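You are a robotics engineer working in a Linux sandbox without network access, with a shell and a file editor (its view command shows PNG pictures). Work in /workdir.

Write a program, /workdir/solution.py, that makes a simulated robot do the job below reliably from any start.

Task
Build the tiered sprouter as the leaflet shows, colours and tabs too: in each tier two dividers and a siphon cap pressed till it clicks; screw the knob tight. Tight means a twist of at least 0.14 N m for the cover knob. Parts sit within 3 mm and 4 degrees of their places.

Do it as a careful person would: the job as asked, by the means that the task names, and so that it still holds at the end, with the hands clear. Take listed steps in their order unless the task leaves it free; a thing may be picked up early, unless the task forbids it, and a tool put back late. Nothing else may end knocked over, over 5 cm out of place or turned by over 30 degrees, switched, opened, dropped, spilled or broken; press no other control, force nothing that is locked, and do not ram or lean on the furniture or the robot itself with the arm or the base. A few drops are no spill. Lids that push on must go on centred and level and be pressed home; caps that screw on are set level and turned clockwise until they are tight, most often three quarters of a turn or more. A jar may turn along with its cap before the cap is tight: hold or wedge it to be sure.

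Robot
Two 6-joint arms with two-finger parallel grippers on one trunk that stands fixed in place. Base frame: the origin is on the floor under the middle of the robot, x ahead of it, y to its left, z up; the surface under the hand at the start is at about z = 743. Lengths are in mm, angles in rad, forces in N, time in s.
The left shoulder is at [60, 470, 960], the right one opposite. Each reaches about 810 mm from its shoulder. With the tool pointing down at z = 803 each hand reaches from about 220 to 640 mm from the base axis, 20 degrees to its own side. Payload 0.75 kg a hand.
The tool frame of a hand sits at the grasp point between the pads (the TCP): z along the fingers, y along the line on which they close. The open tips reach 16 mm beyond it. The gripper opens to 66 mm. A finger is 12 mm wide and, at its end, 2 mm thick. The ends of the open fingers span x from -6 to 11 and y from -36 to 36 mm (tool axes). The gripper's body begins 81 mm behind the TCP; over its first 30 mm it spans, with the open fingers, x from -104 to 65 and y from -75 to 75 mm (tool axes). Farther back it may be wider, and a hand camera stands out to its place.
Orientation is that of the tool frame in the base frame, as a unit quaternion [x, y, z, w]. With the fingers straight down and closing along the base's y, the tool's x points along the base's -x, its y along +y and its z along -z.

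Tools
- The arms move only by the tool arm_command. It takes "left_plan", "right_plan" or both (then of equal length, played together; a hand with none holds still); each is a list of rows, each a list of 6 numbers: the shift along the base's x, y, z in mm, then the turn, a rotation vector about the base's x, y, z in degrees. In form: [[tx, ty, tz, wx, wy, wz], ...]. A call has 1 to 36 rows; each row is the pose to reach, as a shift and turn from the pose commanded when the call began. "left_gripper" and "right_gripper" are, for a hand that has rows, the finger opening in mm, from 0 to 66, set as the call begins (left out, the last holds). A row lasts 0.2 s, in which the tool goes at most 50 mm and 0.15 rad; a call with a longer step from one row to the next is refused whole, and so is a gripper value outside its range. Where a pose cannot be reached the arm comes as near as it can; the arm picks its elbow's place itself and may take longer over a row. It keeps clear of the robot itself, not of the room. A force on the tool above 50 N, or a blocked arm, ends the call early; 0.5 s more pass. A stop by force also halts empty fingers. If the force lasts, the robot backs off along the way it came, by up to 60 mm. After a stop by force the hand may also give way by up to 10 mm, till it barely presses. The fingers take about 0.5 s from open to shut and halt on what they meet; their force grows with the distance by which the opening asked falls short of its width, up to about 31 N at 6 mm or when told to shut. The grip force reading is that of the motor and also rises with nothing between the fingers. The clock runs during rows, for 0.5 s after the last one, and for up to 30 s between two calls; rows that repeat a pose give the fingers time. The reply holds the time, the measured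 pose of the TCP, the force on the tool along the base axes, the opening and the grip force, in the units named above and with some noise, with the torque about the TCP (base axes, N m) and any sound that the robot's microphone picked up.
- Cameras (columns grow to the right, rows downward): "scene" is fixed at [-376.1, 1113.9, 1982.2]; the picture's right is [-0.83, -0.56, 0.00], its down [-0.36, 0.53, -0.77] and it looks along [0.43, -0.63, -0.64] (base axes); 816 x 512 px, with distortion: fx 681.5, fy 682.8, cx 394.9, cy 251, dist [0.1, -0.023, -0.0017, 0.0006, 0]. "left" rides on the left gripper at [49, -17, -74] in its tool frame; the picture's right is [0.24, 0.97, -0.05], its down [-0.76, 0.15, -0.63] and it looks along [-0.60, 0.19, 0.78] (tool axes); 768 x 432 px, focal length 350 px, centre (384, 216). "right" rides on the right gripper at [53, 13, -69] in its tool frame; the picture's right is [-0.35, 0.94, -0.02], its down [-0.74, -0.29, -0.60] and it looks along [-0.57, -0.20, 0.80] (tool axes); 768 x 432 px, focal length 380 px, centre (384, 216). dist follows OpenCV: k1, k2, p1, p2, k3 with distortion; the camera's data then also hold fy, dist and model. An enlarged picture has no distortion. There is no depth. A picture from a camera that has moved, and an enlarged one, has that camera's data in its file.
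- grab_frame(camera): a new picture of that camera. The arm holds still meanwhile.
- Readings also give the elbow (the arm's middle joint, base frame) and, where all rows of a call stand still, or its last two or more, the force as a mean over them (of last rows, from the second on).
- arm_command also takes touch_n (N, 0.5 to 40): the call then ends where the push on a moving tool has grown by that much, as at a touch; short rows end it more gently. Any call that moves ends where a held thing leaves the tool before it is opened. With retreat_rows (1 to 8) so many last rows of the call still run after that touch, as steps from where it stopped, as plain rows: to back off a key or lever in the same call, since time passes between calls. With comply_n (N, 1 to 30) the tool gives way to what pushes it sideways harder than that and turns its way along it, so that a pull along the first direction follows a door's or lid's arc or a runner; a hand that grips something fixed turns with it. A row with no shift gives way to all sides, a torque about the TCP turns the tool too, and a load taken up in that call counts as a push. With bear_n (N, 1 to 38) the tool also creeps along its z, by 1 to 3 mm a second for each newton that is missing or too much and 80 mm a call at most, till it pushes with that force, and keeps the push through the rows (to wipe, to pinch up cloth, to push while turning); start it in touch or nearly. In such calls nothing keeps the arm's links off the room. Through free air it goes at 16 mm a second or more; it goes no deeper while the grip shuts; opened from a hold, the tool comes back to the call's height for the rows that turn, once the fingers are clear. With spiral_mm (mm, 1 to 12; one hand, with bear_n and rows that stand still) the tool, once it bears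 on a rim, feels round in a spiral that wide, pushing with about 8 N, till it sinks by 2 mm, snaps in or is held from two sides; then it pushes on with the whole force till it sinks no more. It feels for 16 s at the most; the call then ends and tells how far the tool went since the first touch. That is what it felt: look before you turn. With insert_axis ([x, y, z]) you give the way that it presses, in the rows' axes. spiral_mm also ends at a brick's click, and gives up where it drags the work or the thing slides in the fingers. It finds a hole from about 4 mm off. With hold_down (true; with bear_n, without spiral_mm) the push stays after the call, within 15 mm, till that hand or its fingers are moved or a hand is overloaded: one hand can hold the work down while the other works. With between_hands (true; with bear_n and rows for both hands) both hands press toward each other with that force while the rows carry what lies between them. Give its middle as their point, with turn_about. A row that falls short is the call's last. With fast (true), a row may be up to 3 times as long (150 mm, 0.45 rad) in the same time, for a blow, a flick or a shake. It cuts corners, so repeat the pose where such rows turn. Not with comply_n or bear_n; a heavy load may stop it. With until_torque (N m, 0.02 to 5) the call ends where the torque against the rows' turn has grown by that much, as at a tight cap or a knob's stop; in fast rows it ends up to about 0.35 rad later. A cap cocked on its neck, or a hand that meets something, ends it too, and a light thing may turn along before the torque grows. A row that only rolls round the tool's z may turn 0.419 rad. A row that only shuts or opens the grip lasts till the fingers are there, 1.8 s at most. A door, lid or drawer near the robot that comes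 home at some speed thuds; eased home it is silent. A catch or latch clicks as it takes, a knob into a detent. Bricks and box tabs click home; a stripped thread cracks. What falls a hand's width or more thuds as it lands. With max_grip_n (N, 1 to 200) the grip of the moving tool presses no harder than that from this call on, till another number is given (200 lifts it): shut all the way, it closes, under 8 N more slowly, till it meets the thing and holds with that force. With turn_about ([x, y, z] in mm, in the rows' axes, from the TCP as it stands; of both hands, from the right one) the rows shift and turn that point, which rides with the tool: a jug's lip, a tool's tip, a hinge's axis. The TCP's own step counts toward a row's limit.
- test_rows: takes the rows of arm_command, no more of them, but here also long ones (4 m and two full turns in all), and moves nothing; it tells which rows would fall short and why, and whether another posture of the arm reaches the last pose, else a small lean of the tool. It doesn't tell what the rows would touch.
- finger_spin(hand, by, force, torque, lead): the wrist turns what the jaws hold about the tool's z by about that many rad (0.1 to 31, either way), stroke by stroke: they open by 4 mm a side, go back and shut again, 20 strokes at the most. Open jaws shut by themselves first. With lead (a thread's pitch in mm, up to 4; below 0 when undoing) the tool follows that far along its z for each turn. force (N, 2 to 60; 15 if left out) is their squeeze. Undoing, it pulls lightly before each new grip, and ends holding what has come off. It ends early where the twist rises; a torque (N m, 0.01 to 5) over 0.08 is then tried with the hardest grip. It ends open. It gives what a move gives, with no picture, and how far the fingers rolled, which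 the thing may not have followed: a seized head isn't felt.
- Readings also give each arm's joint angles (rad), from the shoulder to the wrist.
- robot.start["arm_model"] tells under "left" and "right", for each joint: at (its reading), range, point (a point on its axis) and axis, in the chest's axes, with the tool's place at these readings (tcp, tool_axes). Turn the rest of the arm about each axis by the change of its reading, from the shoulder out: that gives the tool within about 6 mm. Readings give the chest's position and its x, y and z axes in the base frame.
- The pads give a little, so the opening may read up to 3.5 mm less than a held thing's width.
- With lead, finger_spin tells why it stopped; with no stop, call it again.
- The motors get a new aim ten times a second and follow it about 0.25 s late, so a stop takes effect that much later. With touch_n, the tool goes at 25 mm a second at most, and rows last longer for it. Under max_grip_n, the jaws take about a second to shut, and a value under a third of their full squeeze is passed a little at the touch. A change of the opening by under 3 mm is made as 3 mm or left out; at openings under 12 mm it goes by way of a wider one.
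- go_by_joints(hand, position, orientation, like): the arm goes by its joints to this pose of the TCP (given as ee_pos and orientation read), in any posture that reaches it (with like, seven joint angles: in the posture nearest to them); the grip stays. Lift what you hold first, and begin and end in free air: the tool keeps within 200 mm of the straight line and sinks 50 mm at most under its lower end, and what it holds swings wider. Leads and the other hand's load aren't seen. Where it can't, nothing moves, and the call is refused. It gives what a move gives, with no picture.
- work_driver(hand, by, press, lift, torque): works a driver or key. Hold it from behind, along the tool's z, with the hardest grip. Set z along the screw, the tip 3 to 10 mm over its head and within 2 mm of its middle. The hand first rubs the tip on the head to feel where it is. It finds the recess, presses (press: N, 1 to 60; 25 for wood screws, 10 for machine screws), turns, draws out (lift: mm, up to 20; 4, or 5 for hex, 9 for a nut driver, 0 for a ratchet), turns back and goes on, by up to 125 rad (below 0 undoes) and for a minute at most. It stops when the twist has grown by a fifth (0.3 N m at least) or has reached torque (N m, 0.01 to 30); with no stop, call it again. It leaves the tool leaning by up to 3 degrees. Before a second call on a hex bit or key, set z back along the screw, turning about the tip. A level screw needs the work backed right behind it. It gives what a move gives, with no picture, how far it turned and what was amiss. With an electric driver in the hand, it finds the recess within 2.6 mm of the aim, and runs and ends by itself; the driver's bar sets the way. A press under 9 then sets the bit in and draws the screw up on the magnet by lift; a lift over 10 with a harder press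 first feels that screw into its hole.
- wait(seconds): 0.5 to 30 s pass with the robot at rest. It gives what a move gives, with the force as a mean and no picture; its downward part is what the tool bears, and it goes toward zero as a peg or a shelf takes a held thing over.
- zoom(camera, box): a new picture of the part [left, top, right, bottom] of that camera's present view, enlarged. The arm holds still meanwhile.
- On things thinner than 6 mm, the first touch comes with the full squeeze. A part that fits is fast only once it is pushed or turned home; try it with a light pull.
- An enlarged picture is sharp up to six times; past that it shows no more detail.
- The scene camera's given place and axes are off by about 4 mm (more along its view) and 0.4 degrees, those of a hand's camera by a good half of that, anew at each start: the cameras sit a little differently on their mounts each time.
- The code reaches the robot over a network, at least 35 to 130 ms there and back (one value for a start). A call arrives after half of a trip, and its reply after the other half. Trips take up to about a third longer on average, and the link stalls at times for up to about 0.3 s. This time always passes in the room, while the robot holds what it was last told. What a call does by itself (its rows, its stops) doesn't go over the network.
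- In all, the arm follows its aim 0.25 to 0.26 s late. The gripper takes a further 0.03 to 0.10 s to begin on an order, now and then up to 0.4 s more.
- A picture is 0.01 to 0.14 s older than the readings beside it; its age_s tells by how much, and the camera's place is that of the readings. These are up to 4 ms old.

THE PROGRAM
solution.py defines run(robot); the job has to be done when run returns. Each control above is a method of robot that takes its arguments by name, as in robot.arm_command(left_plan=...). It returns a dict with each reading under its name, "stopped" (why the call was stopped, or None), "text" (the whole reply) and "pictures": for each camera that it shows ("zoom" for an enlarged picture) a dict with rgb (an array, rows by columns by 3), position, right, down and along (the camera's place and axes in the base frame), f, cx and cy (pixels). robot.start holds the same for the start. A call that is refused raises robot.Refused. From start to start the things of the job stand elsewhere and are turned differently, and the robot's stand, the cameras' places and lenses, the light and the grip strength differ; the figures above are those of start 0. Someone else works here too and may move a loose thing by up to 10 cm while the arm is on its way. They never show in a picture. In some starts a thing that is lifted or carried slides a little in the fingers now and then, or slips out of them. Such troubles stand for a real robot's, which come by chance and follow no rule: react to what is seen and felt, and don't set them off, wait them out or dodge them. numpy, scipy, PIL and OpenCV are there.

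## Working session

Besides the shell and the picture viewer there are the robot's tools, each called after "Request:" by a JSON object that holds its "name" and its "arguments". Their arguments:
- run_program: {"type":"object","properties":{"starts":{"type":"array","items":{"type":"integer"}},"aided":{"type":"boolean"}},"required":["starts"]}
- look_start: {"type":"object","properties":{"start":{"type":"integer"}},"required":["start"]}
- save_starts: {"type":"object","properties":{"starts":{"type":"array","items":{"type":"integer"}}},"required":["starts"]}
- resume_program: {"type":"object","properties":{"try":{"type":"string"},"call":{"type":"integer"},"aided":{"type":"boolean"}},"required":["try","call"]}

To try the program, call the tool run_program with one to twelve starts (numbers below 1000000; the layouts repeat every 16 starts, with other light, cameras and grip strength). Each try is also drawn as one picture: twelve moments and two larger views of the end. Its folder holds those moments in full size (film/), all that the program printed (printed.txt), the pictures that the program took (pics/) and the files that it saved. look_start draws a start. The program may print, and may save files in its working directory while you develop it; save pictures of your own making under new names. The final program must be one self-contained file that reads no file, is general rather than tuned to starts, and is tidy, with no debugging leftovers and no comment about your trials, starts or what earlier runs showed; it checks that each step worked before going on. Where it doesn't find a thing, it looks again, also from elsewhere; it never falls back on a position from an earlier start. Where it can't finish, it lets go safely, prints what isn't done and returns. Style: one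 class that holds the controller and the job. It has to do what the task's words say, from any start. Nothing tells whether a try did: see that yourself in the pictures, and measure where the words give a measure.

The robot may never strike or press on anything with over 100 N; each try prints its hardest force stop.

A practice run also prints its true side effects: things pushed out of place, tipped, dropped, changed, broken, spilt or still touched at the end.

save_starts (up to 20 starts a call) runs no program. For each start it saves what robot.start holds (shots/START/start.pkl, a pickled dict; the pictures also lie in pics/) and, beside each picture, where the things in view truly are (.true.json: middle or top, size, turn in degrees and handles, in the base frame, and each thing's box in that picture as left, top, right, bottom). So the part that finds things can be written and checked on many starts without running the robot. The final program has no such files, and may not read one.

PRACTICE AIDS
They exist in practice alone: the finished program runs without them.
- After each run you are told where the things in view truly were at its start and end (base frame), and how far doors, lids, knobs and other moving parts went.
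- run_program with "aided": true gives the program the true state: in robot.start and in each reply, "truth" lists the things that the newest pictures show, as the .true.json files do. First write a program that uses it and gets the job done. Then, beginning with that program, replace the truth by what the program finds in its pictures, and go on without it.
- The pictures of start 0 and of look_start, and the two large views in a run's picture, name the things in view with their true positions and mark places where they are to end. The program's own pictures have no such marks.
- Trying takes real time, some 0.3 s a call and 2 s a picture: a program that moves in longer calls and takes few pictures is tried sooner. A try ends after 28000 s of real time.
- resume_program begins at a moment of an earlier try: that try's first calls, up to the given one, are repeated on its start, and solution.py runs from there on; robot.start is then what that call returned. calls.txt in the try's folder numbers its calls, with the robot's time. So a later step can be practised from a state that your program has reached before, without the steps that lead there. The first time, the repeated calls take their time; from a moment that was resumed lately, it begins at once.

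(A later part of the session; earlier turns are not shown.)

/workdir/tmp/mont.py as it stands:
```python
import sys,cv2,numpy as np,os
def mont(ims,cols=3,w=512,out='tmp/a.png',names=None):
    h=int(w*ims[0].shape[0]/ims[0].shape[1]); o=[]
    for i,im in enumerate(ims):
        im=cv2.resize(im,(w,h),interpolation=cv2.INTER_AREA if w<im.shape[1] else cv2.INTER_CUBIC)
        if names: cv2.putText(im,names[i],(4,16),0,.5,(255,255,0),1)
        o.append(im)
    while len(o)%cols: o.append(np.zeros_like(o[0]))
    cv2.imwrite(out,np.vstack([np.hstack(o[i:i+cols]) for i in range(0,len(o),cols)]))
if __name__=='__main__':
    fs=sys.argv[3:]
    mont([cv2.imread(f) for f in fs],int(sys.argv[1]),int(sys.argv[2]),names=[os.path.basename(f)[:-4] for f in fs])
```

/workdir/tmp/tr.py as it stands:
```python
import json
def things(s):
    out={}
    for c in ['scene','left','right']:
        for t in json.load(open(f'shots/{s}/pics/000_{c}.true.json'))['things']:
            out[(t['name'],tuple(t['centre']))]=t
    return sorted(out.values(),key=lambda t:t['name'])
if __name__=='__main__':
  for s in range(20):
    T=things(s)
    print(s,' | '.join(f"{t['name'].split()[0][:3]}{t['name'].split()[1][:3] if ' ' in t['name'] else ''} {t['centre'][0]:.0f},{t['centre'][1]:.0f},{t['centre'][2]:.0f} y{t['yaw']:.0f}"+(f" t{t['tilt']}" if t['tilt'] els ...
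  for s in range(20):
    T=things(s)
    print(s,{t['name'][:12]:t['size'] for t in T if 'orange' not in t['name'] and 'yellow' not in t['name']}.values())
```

Request:
{"name": "run_program", "arguments": {"starts": [113,114,115,116,117,118,119,120,122,123,125,126], "aided": true}}

```text
start 113: the program ran to its end; ended at 58 s after 34 calls; force stops 0; side effects: none; picture: runs/014_start113/film.png
truly, at the start (base frame, mm): sprouter base middle [415.0, -53.0, 753.0], turned 83.0 degrees; green tier middle [520.0, -262.0, 761.0], turned -85.0 degrees; bed divider middle [350.0, -413.0, 752.0], turned 71.0 degrees; bed divider middle [343.0, -463.0, 752.0], turned -95.0 degrees; yellow tier middle [370.0, -260.0, 761.0], turned 99.0 degrees; bed divider middle [350.0, -488.0, 752.0], turned 90.0 degrees; bed divider middle [493.0, -406.0, 752.0], turned 81.0 degrees; orange tier middle [365.0, 166.0, 760.0], turned 81.0 degrees; bed divider middle [526.0, -433.0, 752.0], turned 87.0 degrees; bed divider middle [523.0, -475.0, 752.0], turned 93.0 degrees; sprouter cover middle [507.0, 146.0, 755.0], turned -89.0 degrees; siphon cap middle [591.0, 253.0, 747.0], turned -144.0 degrees; siphon cap middle [563.0, 370.0, 739.0], turned -150.0 degrees; siphon cap middle [304.0, 370.0, 739.0], turned 166.0 degrees; cover knob middle [420.0, 372.0, 749.0], turned -33.0 degrees; divider board middle [428.0, -344.0, 741.0], turned -90.0 degrees
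truly, at the end (base frame, mm): sprouter base middle [415.0, -53.0, 753.0], turned 83.0 degrees; green tier middle [520.0, -262.0, 761.0], turned -85.0 degrees; bed divider middle [350.0, -413.0, 752.0], turned 71.0 degrees; bed divider middle [343.0, -463.0, 752.0], turned -95.0 degrees; yellow tier middle [370.0, -260.0, 761.0], turned 99.0 degrees; bed divider middle [350.0, -488.0, 752.0], turned 90.0 degrees; bed divider middle [493.0, -406.0, 752.0], turned 81.0 degrees; orange tier middle [365.0, 166.0, 760.0], turned 81.0 degrees; bed divider middle [526.0, -433.0, 752.0], turned 87.0 degrees; bed divider middle [523.0, -475.0, 752.0], turned 93.0 degrees; sprouter cover middle [507.0, 146.0, 755.0], turned -89.0 degrees; siphon cap middle [591.0, 253.0, 747.0], turned -144.0 degrees; siphon cap middle [563.0, 370.0, 739.0], turned -150.0 degrees; siphon cap middle [304.0, 370.0, 739.0], turned 166.0 degrees; divider board middle [428.0, -344.0, 741.0], turned -90.0 degrees; siphon board middle [449.0, 211.0, 735.0], turned -99.0 degrees

start 114: the program ran to its end; ended at 57 s after 34 calls; force stops 0; side effects: none; picture: runs/014_start114/film.png
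truly, at the start (base frame, mm): sprouter base middle [470.0, -48.0, 771.0], turned -127.0 degrees; green tier middle [545.0, 202.0, 778.0], turned 89.0 degrees; bed divider middle [338.0, -382.0, 770.0], turned 85.0 degrees; bed divider middle [329.0, -436.0, 770.0], turned 83.0 degrees; yellow tier middle [389.0, 207.0, 778.0], turned 88.0 degrees; bed divider middle [333.0, -472.0, 770.0], turned -117.0 degrees; bed divider middle [466.0, -419.0, 770.0], turned 93.0 degrees; orange tier middle [491.0, -285.0, 779.0], turned 73.0 degrees; bed divider middle [479.0, -454.0, 770.0], turned 83.0 degrees; bed divider middle [464.0, -505.0, 770.0], turned 85.0 degrees; sprouter cover middle [336.0, -271.0, 774.0], turned 85.0 degrees; siphon cap middle [604.0, 308.0, 765.0], turned -30.0 degrees; siphon cap middle [591.0, 350.0, 765.0], turned -24.0 degrees; siphon cap middle [463.0, 385.0, 757.0], turned 111.0 degrees; cover knob middle [335.0, 407.0, 759.0], turned -142.0 degrees; divider board middle [417.0, -341.0, 759.0], turned -97.0 degrees
truly, at the end (base frame, mm): sprouter base middle [470.0, -48.0, 771.0], turned -127.0 degrees; green tier middle [545.0, 202.0, 778.0], turned 89.0 degrees; bed divider middle [338.0, -382.0, 770.0], turned 85.0 degrees; bed divider middle [329.0, -436.0, 770.0], turned 83.0 degrees; yellow tier middle [389.0, 207.0, 778.0], turned 88.0 degrees; bed divider middle [333.0, -472.0, 770.0], turned -117.0 degrees; bed divider middle [466.0, -419.0, 770.0], turned 93.0 degrees; orange tier middle [491.0, -285.0, 779.0], turned 73.0 degrees; bed divider middle [479.0, -454.0, 770.0], turned 83.0 degrees; bed divider middle [464.0, -505.0, 770.0], turned 85.0 degrees; sprouter cover middle [336.0, -271.0, 774.0], turned 85.0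 degrees; siphon cap middle [604.0, 308.0, 765.0], turned -30.0 degrees; siphon cap middle [591.0, 350.0, 765.0], turned -24.0 degrees; siphon cap middle [463.0, 385.0, 757.0], turned 111.0 degrees; cover knob middle [335.0, 407.0, 759.0], turned -142.0 degrees; divider board middle [417.0, -341.0, 759.0], turned -97.0 degrees

start 115: the program ran to its end; ended at 56 s after 34 calls; force stops 0; side effects: none; picture: runs/014_start115/film.png
truly, at the start (base frame, mm): sprouter base middle [433.0, 11.0, 758.0], turned 65.0 degrees; green tier middle [473.0, -195.0, 765.0], turned 91.0 degrees; bed divider middle [503.0, -381.0, 757.0], turned 82.0 degrees; bed divider middle [509.0, -413.0, 757.0], turned 79.0 degrees; yellow tier middle [446.0, 348.0, 765.0], turned 10.0 degrees; bed divider middle [488.0, -461.0, 757.0], turned 85.0 degrees; bed divider middle [642.0, -361.0, 757.0], turned 94.0 degrees; orange tier middle [607.0, -191.0, 765.0], turned 85.0 degrees; bed divider middle [664.0, -382.0, 757.0], turned 95.0 degrees; bed divider middle [640.0, -453.0, 757.0], turned 88.0 degrees; sprouter cover middle [474.0, 196.0, 760.0], turned -162.0 degrees; siphon cap middle [436.0, 439.0, 746.0], turned 131.0 degrees; siphon cap middle [318.0, 141.0, 752.0], turned 166.0 degrees; cover knob middle [249.0, 391.0, 749.0], turned 90.0 degrees; divider board middle [561.0, -298.0, 746.0], turned -86.0 degrees; siphon board middle [395.0, 263.0, 740.0], turned 11.0 degrees
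truly, at the end (base frame, mm): sprouter base middle [433.0, 11.0, 758.0], turned 65.0 degrees; green tier middle [473.0, -195.0, 765.0], turned 91.0 degrees; bed divider middle [503.0, -381.0, 757.0], turned 82.0 degrees; bed divider middle [509.0, -413.0, 757.0], turned 79.0 degrees; yellow tier middle [446.0, 348.0, 765.0], turned 10.0 degrees; bed divider middle [488.0, -461.0, 757.0], turned 85.0 degrees; bed divider middle [642.0, -361.0, 757.0], turned 94.0 degrees; orange tier middle [607.0, -191.0, 765.0], turned 85.0 degrees; bed divider middle [664.0, -382.0, 757.0], turned 95.0 degrees; bed divider middle [640.0, -453.0, 757.0], turned 88.0 degrees; sprouter cover middle [474.0, 196.0, 760.0], turned -162.0 degrees; siphon cap middle [563.0, 383.0, 744.0], turned 105.0 degrees; siphon cap middle [436.0, 439.0, 746.0], turned 131.0 degrees; siphon cap middle [318.0, 141.0, 752.0], turned 166.0 degrees; cover knob middle [249.0, 391.0, 749.0], turned 90.0 degrees; divider board middle [561.0, -298.0, 746.0], turned -86.0 degrees

start 116: the program ran to its end; ended at 59 s after 34 calls; force stops 0; side effects: none; picture: runs/014_start116/film.png
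truly, at the start (base frame, mm): sprouter base middle [423.0, -43.0, 761.0], turned 167.0 degrees; green tier middle [517.0, -303.0, 769.0], turned 79.0 degrees; bed divider middle [348.0, -400.0, 760.0], turned 88.0 degrees; bed divider middle [303.0, -442.0, 760.0], turned 75.0 degrees; yellow tier middle [359.0, -287.0, 769.0], turned 79.0 degrees; bed divider middle [290.0, -494.0, 760.0], turned 78.0 degrees; bed divider middle [479.0, -420.0, 760.0], turned -111.0 degrees; orange tier middle [410.0, 179.0, 768.0], turned 99.0 degrees; bed divider middle [477.0, -483.0, 760.0], turned -96.0 degrees; bed divider middle [442.0, -526.0, 760.0], turned 75.0 degrees; sprouter cover middle [559.0, 150.0, 764.0], turned 86.0 degrees; siphon cap middle [553.0, 273.0, 756.0], turned -106.0 degrees; siphon cap middle [582.0, 337.0, 756.0], turned -107.0 degrees; siphon cap middle [347.0, 399.0, 748.0], turned 175.0 degrees; cover knob middle [416.0, 381.0, 750.0], turned 7.0 degrees; siphon board middle [493.0, 210.0, 743.0], turned -96.0 degrees
truly, at the end (base frame, mm): sprouter base middle [423.0, -43.0, 761.0], turned 167.0 degrees; green tier middle [517.0, -303.0, 769.0], turned 79.0 degrees; bed divider middle [348.0, -400.0, 760.0], turned 88.0 degrees; bed divider middle [303.0, -442.0, 760.0], turned 75.0 degrees; yellow tier middle [359.0, -287.0, 769.0], turned 79.0 degrees; bed divider middle [290.0, -494.0, 760.0], turned 78.0 degrees; bed divider middle [479.0, -420.0, 760.0], turned -111.0 degrees; orange tier middle [410.0, 179.0, 768.0], turned 99.0 degrees; bed divider middle [477.0, -483.0, 760.0], turned -96.0 degrees; bed divider middle [442.0, -526.0, 760.0], turned 75.0 degrees; sprouter cover middle [559.0, 150.0, 764.0], turned 86.0 degrees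; siphon cap middle [553.0, 273.0, 756.0], turned -106.0 degrees; siphon cap middle [582.0, 337.0, 756.0], turned -107.0 degrees; siphon cap middle [347.0, 399.0, 748.0], turned 175.0 degrees; cover knob middle [416.0, 381.0, 750.0], turned 7.0 degrees; divider board middle [412.0, -362.0, 749.0], turned -105.0 degrees

start 117: the program ran to its end; ended at 56 s after 34 calls; force stops 0; side effects: none; picture: runs/014_start117/film.png
truly, at the start (base frame, mm): sprouter base middle [417.0, 42.0, 763.0], turned -160.0 degrees; green tier middle [525.0, -186.0, 770.0], turned 85.0 degrees; bed divider middle [358.0, -306.0, 762.0], turned 86.0 degrees; bed divider middle [383.0, -342.0, 762.0], turned 83.0 degrees; yellow tier middle [405.0, 244.0, 771.0], turned -103.0 degrees; bed divider middle [339.0, -386.0, 762.0], turned -116.0 degrees; bed divider middle [521.0, -325.0, 762.0], turned 86.0 degrees; orange tier middle [386.0, -204.0, 770.0], turned -100.0 degrees; bed divider middle [516.0, -382.0, 762.0], turned -117.0 degrees; bed divider middle [483.0, -427.0, 762.0], turned 83.0 degrees; sprouter cover middle [546.0, 252.0, 766.0], turned 72.0 degrees; siphon cap middle [656.0, 403.0, 750.0], turned 12.0 degrees; siphon cap middle [657.0, 447.0, 750.0], turned -161.0 degrees; siphon cap middle [388.0, 375.0, 758.0], turned -83.0 degrees; cover knob middle [363.0, 449.0, 760.0], turned 88.0 degrees; divider board middle [449.0, -266.0, 751.0], turned -100.0 degrees
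truly, at the end (base frame, mm): sprouter base middle [417.0, 42.0, 763.0], turned -160.0 degrees; green tier middle [525.0, -186.0, 770.0], turned 85.0 degrees; bed divider middle [358.0, -306.0, 762.0], turned 86.0 degrees; bed divider middle [383.0, -342.0, 762.0], turned 83.0 degrees; yellow tier middle [405.0, 244.0, 771.0], turned -103.0 degrees; bed divider middle [339.0, -386.0, 762.0], turned -116.0 degrees; bed divider middle [521.0, -325.0, 762.0], turned 86.0 degrees; orange tier middle [386.0, -204.0, 770.0], turned -100.0 degrees; bed divider middle [516.0, -382.0, 762.0], turned -117.0 degrees; bed divider middle [483.0, -427.0, 762.0], turned 83.0 degrees; sprouter cover middle [546.0, 252.0, 766.0], turned 72.0 degrees; siphon cap middle [656.0, 403.0, 750.0], turned 12.0 degrees; siphon cap middle [657.0, 447.0, 750.0], turned -161.0 degrees; cover knob middle [363.0, 449.0, 760.0], turned 88.0 degrees; siphon board middle [473.0, 308.0, 746.0], turned -91.0 degrees; divider board middle [449.0, -266.0, 751.0], turned -100.0 degrees

start 118: the program ran to its end; ended at 57 s after 34 calls; force stops 0; side effects: none; picture: runs/014_start118/film.png
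truly, at the start (base frame, mm): sprouter base middle [445.0, -31.0, 763.0], turned -75.0 degrees; green tier middle [582.0, -211.0, 771.0], turned 104.0 degrees; bed divider middle [427.0, -395.0, 762.0], turned 116.0 degrees; bed divider middle [447.0, -422.0, 762.0], turned 99.0 degrees; yellow tier middle [333.0, 130.0, 770.0], turned -67.0 degrees; bed divider middle [438.0, -465.0, 762.0], turned -60.0 degrees; bed divider middle [606.0, -341.0, 762.0], turned -67.0 degrees; orange tier middle [466.0, 209.0, 770.0], turned 114.0 degrees; bed divider middle [601.0, -399.0, 762.0], turned 99.0 degrees; bed divider middle [623.0, -426.0, 762.0], turned 100.0 degrees; sprouter cover middle [433.0, -246.0, 766.0], turned 90.0 degrees; siphon cap middle [464.0, 350.0, 757.0], turned -88.0 degrees; siphon cap middle [459.0, 415.0, 757.0], turned -12.0 degrees; siphon cap middle [301.0, 397.0, 749.0], turned -22.0 degrees; cover knob middle [330.0, 362.0, 759.0], turned -147.0 degrees; divider board middle [508.0, -304.0, 751.0], turned -81.0 degrees
truly, at the end (base frame, mm): sprouter base middle [445.0, -31.0, 763.0], turned -75.0 degrees; green tier middle [582.0, -211.0, 771.0], turned 104.0 degrees; bed divider middle [427.0, -395.0, 762.0], turned 116.0 degrees; bed divider middle [447.0, -422.0, 762.0], turned 99.0 degrees; yellow tier middle [333.0, 130.0, 770.0], turned -67.0 degrees; bed divider middle [438.0, -465.0, 762.0], turned -60.0 degrees; bed divider middle [606.0, -341.0, 762.0], turned -67.0 degrees; orange tier middle [466.0, 209.0, 770.0], turned 114.0 degrees; bed divider middle [601.0, -399.0, 762.0], turned 99.0 degrees; bed divider middle [623.0, -426.0, 762.0], turned 100.0 degrees; sprouter cover middle [433.0, -246.0, 766.0], turned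 90.0 degrees; siphon cap middle [464.0, 350.0, 757.0], turned -88.0 degrees; siphon cap middle [459.0, 415.0, 757.0], turned -12.0 degrees; siphon cap middle [301.0, 397.0, 749.0], turned -22.0 degrees; cover knob middle [330.0, 362.0, 759.0], turned -147.0 degrees; divider board middle [508.0, -304.0, 751.0], turned -81.0 degrees

start 119: the program ran to its end; ended at 56 s after 34 calls; force stops 0; side effects: none; picture: runs/014_start119/film.png
truly, at the start (base frame, mm): sprouter base middle [520.0, -28.0, 764.0], turned 52.0 degrees; green tier middle [540.0, -303.0, 771.0], turned -90.0 degrees; bed divider middle [365.0, -421.0, 763.0], turned 101.0 degrees; bed divider middle [371.0, -464.0, 763.0], turned 97.0 degrees; yellow tier middle [377.0, -291.0, 771.0], turned 82.0 degrees; bed divider middle [371.0, -499.0, 763.0], turned 97.0 degrees; bed divider middle [529.0, -409.0, 763.0], turned 93.0 degrees; orange tier middle [626.0, 177.0, 772.0], turned 93.0 degrees; bed divider middle [544.0, -455.0, 763.0], turned 86.0 degrees; bed divider middle [524.0, -500.0, 763.0], turned -73.0 degrees; sprouter cover middle [476.0, 174.0, 767.0], turned -80.0 degrees; siphon cap middle [718.0, 301.0, 751.0], turned 46.0 degrees; siphon cap middle [611.0, 362.0, 760.0], turned -66.0 degrees; siphon cap middle [447.0, 307.0, 760.0], turned -99.0 degrees; cover knob middle [400.0, 420.0, 753.0], turned 76.0 degrees; divider board middle [462.0, -359.0, 753.0], turned -94.0 degrees
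truly, at the end (base frame, mm): sprouter base middle [520.0, -28.0, 764.0], turned 52.0 degrees; green tier middle [540.0, -303.0, 771.0], turned -90.0 degrees; bed divider middle [365.0, -421.0, 763.0], turned 101.0 degrees; bed divider middle [371.0, -464.0, 763.0], turned 97.0 degrees; yellow tier middle [377.0, -291.0, 771.0], turned 82.0 degrees; bed divider middle [371.0, -499.0, 763.0], turned 97.0 degrees; bed divider middle [529.0, -409.0, 763.0], turned 93.0 degrees; orange tier middle [626.0, 177.0, 772.0], turned 93.0 degrees; bed divider middle [544.0, -455.0, 763.0], turned 86.0 degrees; bed divider middle [524.0, -500.0, 763.0], turned -73.0 degrees; sprouter cover middle [476.0, 174.0, 767.0], turned -80.0 degrees; siphon cap middle [718.0, 301.0, 751.0], turned 46.0 degrees; siphon cap middle [611.0, 362.0, 760.0], turned -66.0 degrees; siphon cap middle [447.0, 307.0, 760.0], turned -99.0 degrees; cover knob middle [400.0, 420.0, 753.0], turned 76.0 degrees; divider board middle [462.0, -359.0, 753.0], turned -94.0 degrees

start 120: the program ran to its end; ended at 60 s after 34 calls; force stops 0; side effects: none; picture: runs/014_start120/film.png
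truly, at the start (base frame, mm): sprouter base middle [509.0, 31.0, 763.0], turned 21.0 degrees; green tier middle [526.0, 322.0, 770.0], turned 98.0 degrees; bed divider middle [373.0, -322.0, 762.0], turned 94.0 degrees; bed divider middle [376.0, -358.0, 762.0], turned 109.0 degrees; yellow tier middle [516.0, -154.0, 771.0], turned 97.0 degrees; bed divider middle [366.0, -392.0, 762.0], turned 99.0 degrees; bed divider middle [495.0, -319.0, 762.0], turned -74.0 degrees; orange tier middle [362.0, -185.0, 771.0], turned 92.0 degrees; bed divider middle [510.0, -356.0, 762.0], turned 116.0 degrees; bed divider middle [513.0, -380.0, 762.0], turned 121.0 degrees; sprouter cover middle [393.0, 288.0, 765.0], turned 99.0 degrees; siphon cap middle [606.0, 294.0, 758.0], turned -28.0 degrees; siphon cap middle [616.0, 489.0, 750.0], turned -48.0 degrees; siphon cap middle [313.0, 307.0, 758.0], turned 77.0 degrees; cover knob middle [314.0, 396.0, 759.0], turned 161.0 degrees; divider board middle [442.0, -249.0, 751.0], turned -86.0 degrees
truly, at the end (base frame, mm): sprouter base middle [509.0, 31.0, 763.0], turned 21.0 degrees; green tier middle [526.0, 322.0, 770.0], turned 98.0 degrees; bed divider middle [373.0, -322.0, 762.0], turned 94.0 degrees; bed divider middle [376.0, -358.0, 762.0], turned 109.0 degrees; yellow tier middle [516.0, -154.0, 771.0], turned 97.0 degrees; bed divider middle [366.0, -392.0, 762.0], turned 99.0 degrees; bed divider middle [495.0, -319.0, 762.0], turned -74.0 degrees; orange tier middle [362.0, -185.0, 771.0], turned 92.0 degrees; bed divider middle [510.0, -356.0, 762.0], turned 116.0 degrees; bed divider middle [513.0, -380.0, 762.0], turned 121.0 degrees; sprouter cover middle [393.0, 288.0, 765.0], turned 99.0 degrees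; siphon cap middle [606.0, 294.0, 758.0], turned -28.0 degrees; siphon cap middle [616.0, 489.0, 750.0], turned -48.0 degrees; siphon cap middle [313.0, 307.0, 758.0], turned 77.0 degrees; cover knob middle [314.0, 396.0, 759.0], turned 161.0 degrees; siphon board middle [446.0, 348.0, 745.0], turned -83.0 degrees

start 122: the program ran to its end; ended at 58 s after 34 calls; force stops 0; side effects: none; picture: runs/014_start122/film.png
truly, at the start (base frame, mm): sprouter base middle [360.0, -60.0, 763.0], turned -111.0 degrees; green tier middle [413.0, 170.0, 769.0], turned -99.0 degrees; bed divider middle [303.0, -415.0, 762.0], turned 84.0 degrees; bed divider middle [299.0, -451.0, 762.0], turned 84.0 degrees; yellow tier middle [549.0, 137.0, 769.0], turned -104.0 degrees; bed divider middle [299.0, -492.0, 762.0], turned 66.0 degrees; bed divider middle [472.0, -419.0, 762.0], turned 86.0 degrees; orange tier middle [454.0, -289.0, 770.0], turned -102.0 degrees; bed divider middle [467.0, -459.0, 762.0], turned 88.0 degrees; bed divider middle [433.0, -483.0, 762.0], turned 81.0 degrees; sprouter cover middle [316.0, -280.0, 765.0], turned 84.0 degrees; siphon cap middle [668.0, 230.0, 749.0], turned -24.0 degrees; siphon cap middle [590.0, 326.0, 757.0], turned -75.0 degrees; siphon cap middle [412.0, 349.0, 757.0], turned -152.0 degrees; cover knob middle [384.0, 337.0, 759.0], turned -55.0 degrees; divider board middle [384.0, -355.0, 751.0], turned -96.0 degrees
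truly, at the end (base frame, mm): sprouter base middle [360.0, -60.0, 763.0], turned -111.0 degrees; green tier middle [413.0, 170.0, 769.0], turned -99.0 degrees; bed divider middle [303.0, -415.0, 762.0], turned 84.0 degrees; bed divider middle [299.0, -451.0, 762.0], turned 84.0 degrees; yellow tier middle [549.0, 137.0, 769.0], turned -104.0 degrees; bed divider middle [299.0, -492.0, 762.0], turned 66.0 degrees; bed divider middle [472.0, -419.0, 762.0], turned 86.0 degrees; orange tier middle [454.0, -289.0, 770.0], turned -102.0 degrees; bed divider middle [467.0, -459.0, 762.0], turned 88.0 degrees; bed divider middle [433.0, -483.0, 762.0], turned 81.0 degrees; sprouter cover middle [316.0, -280.0, 765.0], turned 84.0 degrees; siphon cap middle [668.0, 230.0, 749.0], turned -24.0 degrees; siphon cap middle [590.0, 326.0, 757.0], turned -75.0 degrees; divider board middle [384.0, -355.0, 751.0], turned -96.0 degrees; siphon board middle [489.0, 209.0, 745.0], turned -100.0 degrees; sprouter leaflet middle [742.0, -241.0, 874.0], turned -82.0 degrees

start 123: the program ran to its end; ended at 57 s after 34 calls; force stops 0; side effects: none; picture: runs/014_start123/film.png
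truly, at the start (base frame, mm): sprouter base middle [401.0, 53.0, 765.0], turned 72.0 degrees; green tier middle [484.0, 267.0, 773.0], turned -90.0 degrees; bed divider middle [334.0, -354.0, 764.0], turned 78.0 degrees; bed divider middle [357.0, -405.0, 764.0], turned -110.0 degrees; yellow tier middle [501.0, -263.0, 772.0], turned -81.0 degrees; bed divider middle [357.0, -438.0, 764.0], turned 89.0 degrees; bed divider middle [497.0, -372.0, 764.0], turned 103.0 degrees; orange tier middle [373.0, -263.0, 772.0], turned -83.0 degrees; bed divider middle [475.0, -417.0, 764.0], turned 108.0 degrees; bed divider middle [516.0, -433.0, 764.0], turned 96.0 degrees; sprouter cover middle [345.0, 266.0, 768.0], turned 89.0 degrees; siphon cap middle [609.0, 308.0, 753.0], turned -32.0 degrees; siphon cap middle [485.0, 447.0, 761.0], turned -102.0 degrees; siphon cap middle [353.0, 424.0, 761.0], turned -85.0 degrees; cover knob middle [292.0, 391.0, 763.0], turned 69.0 degrees; divider board middle [428.0, -309.0, 754.0], turned -91.0 degrees
truly, at the end (base frame, mm): sprouter base middle [401.0, 53.0, 765.0], turned 72.0 degrees; green tier middle [484.0, 267.0, 773.0], turned -90.0 degrees; bed divider middle [334.0, -354.0, 764.0], turned 78.0 degrees; bed divider middle [357.0, -405.0, 764.0], turned -110.0 degrees; yellow tier middle [501.0, -263.0, 772.0], turned -81.0 degrees; bed divider middle [357.0, -438.0, 764.0], turned 89.0 degrees; bed divider middle [497.0, -372.0, 764.0], turned 103.0 degrees; orange tier middle [373.0, -263.0, 772.0], turned -83.0 degrees; bed divider middle [475.0, -417.0, 764.0], turned 108.0 degrees; bed divider middle [516.0, -433.0, 764.0], turned 96.0 degrees; sprouter cover middle [345.0, 266.0, 768.0], turned 89.0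 degrees; siphon cap middle [609.0, 308.0, 753.0], turned -32.0 degrees; siphon cap middle [485.0, 447.0, 761.0], turned -102.0 degrees; cover knob middle [292.0, 391.0, 763.0], turned 69.0 degrees; siphon board middle [411.0, 328.0, 749.0], turned -89.0 degrees; divider board middle [428.0, -309.0, 754.0], turned -91.0 degrees

start 125: the program ran to its end; ended at 56 s after 34 calls; force stops 0; side effects: none; picture: runs/014_start125/film.png
truly, at the start (base frame, mm): sprouter base middle [445.0, -65.0, 759.0], turned -22.0 degrees; green tier middle [486.0, -264.0, 766.0], turned -79.0 degrees; bed divider middle [350.0, -395.0, 758.0], turned 86.0 degrees; bed divider middle [348.0, -425.0, 758.0], turned 93.0 degrees; yellow tier middle [520.0, 150.0, 767.0], turned 83.0 degrees; bed divider middle [313.0, -455.0, 758.0], turned 92.0 degrees; bed divider middle [464.0, -397.0, 758.0], turned 96.0 degrees; orange tier middle [353.0, -283.0, 766.0], turned 89.0 degrees; bed divider middle [489.0, -427.0, 758.0], turned 81.0 degrees; bed divider middle [451.0, -484.0, 758.0], turned 99.0 degrees; sprouter cover middle [364.0, 189.0, 762.0], turned 74.0 degrees; siphon cap middle [348.0, 381.0, 755.0], turned 63.0 degrees; cover knob middle [401.0, 392.0, 757.0], turned 21.0 degrees; divider board middle [411.0, -345.0, 748.0], turned -94.0 degrees; yellow t-shirt middle [572.0, 866.0, 741.0], its own corners (two of the hem, then the upper outer ends) [[345.0, 1038.0, 741.0], [336.0, 705.0, 741.0], [681.0, 611.0, 742.0], [693.0, 1116.0, 742.0]], the middle of its top edge [775.0, 861.0, 741.0], 100% lying open; siphon board middle [462.0, 224.0, 743.0], turned -98.0 degrees
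truly, at the end (base frame, mm): sprouter base middle [445.0, -65.0, 759.0], turned -22.0 degrees; green tier middle [486.0, -264.0, 766.0], turned -79.0 degrees; bed divider middle [350.0, -395.0, 758.0], turned 86.0 degrees; bed divider middle [348.0, -425.0, 758.0], turned 93.0 degrees; yellow tier middle [520.0, 150.0, 767.0], turned 83.0 degrees; bed divider middle [313.0, -455.0, 758.0], turned 92.0 degrees; bed divider middle [464.0, -397.0, 758.0], turned 96.0 degrees; orange tier middle [353.0, -283.0, 766.0], turned 89.0 degrees; bed divider middle [489.0, -427.0, 758.0], turned 81.0 degrees; bed divider middle [451.0, -484.0, 758.0], turned 99.0 degrees; sprouter cover middle [364.0, 189.0, 762.0], turned 74.0 degrees; siphon cap middle [588.0, 313.0, 755.0], turned -179.0 degrees; siphon cap middle [553.0, 365.0, 755.0], turned 80.0 degrees; siphon cap middle [348.0, 381.0, 755.0], turned 63.0 degrees; cover knob middle [401.0, 392.0, 757.0], turned 21.0 degrees; divider board middle [411.0, -345.0, 748.0], turned -94.0 degrees

start 126: the program ran to its end; ended at 58 s after 34 calls; force stops 0; side effects: none; picture: runs/014_start126/film.png
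truly, at the start (base frame, mm): sprouter base middle [373.0, 69.0, 757.0], turned -57.0 degrees; green tier middle [274.0, 279.0, 764.0], turned 100.0 degrees; bed divider middle [400.0, -259.0, 756.0], turned -78.0 degrees; bed divider middle [406.0, -328.0, 756.0], turned 93.0 degrees; yellow tier middle [533.0, -153.0, 764.0], turned -85.0 degrees; bed divider middle [416.0, -350.0, 756.0], turned 98.0 degrees; bed divider middle [567.0, -251.0, 756.0], turned 98.0 degrees; orange tier middle [394.0, -150.0, 764.0], turned 101.0 degrees; bed divider middle [561.0, -289.0, 756.0], turned 99.0 degrees; bed divider middle [559.0, -311.0, 756.0], turned 97.0 degrees; sprouter cover middle [428.0, 306.0, 759.0], turned -35.0 degrees; siphon cap middle [453.0, 484.0, 752.0], turned -28.0 degrees; siphon cap middle [329.0, 477.0, 752.0], turned 158.0 degrees; siphon cap middle [235.0, 412.0, 752.0], turned -103.0 degrees; cover knob middle [235.0, 475.0, 753.0], turned 96.0 degrees; divider board middle [468.0, -211.0, 746.0], turned -82.0 degrees
truly, at the end (base frame, mm): sprouter base middle [373.0, 69.0, 757.0], turned -57.0 degrees; green tier middle [274.0, 279.0, 764.0], turned 100.0 degrees; bed divider middle [400.0, -259.0, 756.0], turned -78.0 degrees; bed divider middle [406.0, -328.0, 756.0], turned 93.0 degrees; yellow tier middle [533.0, -153.0, 764.0], turned -85.0 degrees; bed divider middle [416.0, -350.0, 756.0], turned 98.0 degrees; bed divider middle [567.0, -251.0, 756.0], turned 98.0 degrees; orange tier middle [394.0, -150.0, 764.0], turned 101.0 degrees; bed divider middle [561.0, -289.0, 756.0], turned 99.0 degrees; bed divider middle [559.0, -311.0, 756.0], turned 97.0 degrees; sprouter cover middle [428.0, 306.0, 759.0], turned -35.0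 degrees; siphon cap middle [453.0, 484.0, 752.0], turned -28.0 degrees; siphon cap middle [329.0, 477.0, 752.0], turned 158.0 degrees; siphon cap middle [235.0, 412.0, 752.0], turned -103.0 degrees; cover knob middle [235.0, 475.0, 753.0], turned 96.0 degrees; siphon board middle [341.0, 349.0, 740.0], turned -80.0 degrees
```

```bash
cd /workdir && cat > tmp/alb.py <<'E'
import sys,glob,os; os.environ['OFFLINE']='1'; sys.path.insert(0,'/workdir/tmp')
import sol
from sol import *
from mont import mont
from tr import things
SC=[1.0,1.075,1.054,1.047,1.047,1.03,1.079,1.012,1.037,1.033,1.035,.965,.97,.953,.972,1.03]
def load(s,cls=None):
    d=glob.glob(f'/workdir/runs/*_start{s}/album.pkl')[-1]
    start,album,truth=pickle.load(open(d,'rb'))
    b=(cls or Dbg)(Record(start=start,n=0,clock=0,truth=truth))
    views=[Record(arm=getattr(b,name),rgb=rgb.astype('f4'),f=f,centre=c,size=(768,432),reply=r,n=i,pose=None) for i,(r,name,rgb,f,c) in enumerate(album)]
    return b,views
STARTS=[113,114,115,116,117,118,119,120,122,123,125,126]
if __name__=='__main__':
    ims=[];names=[]
    for s in STARTS:
        b,v=load(s)
        for k in (3,12): ims.append(v[k].rgb[...,::-1].astype('u1')); names.append(f'{s} {k}')
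    mont(ims,4,384,names=names)
E
python3 tmp/alb.py
```

```text
(no output)
```

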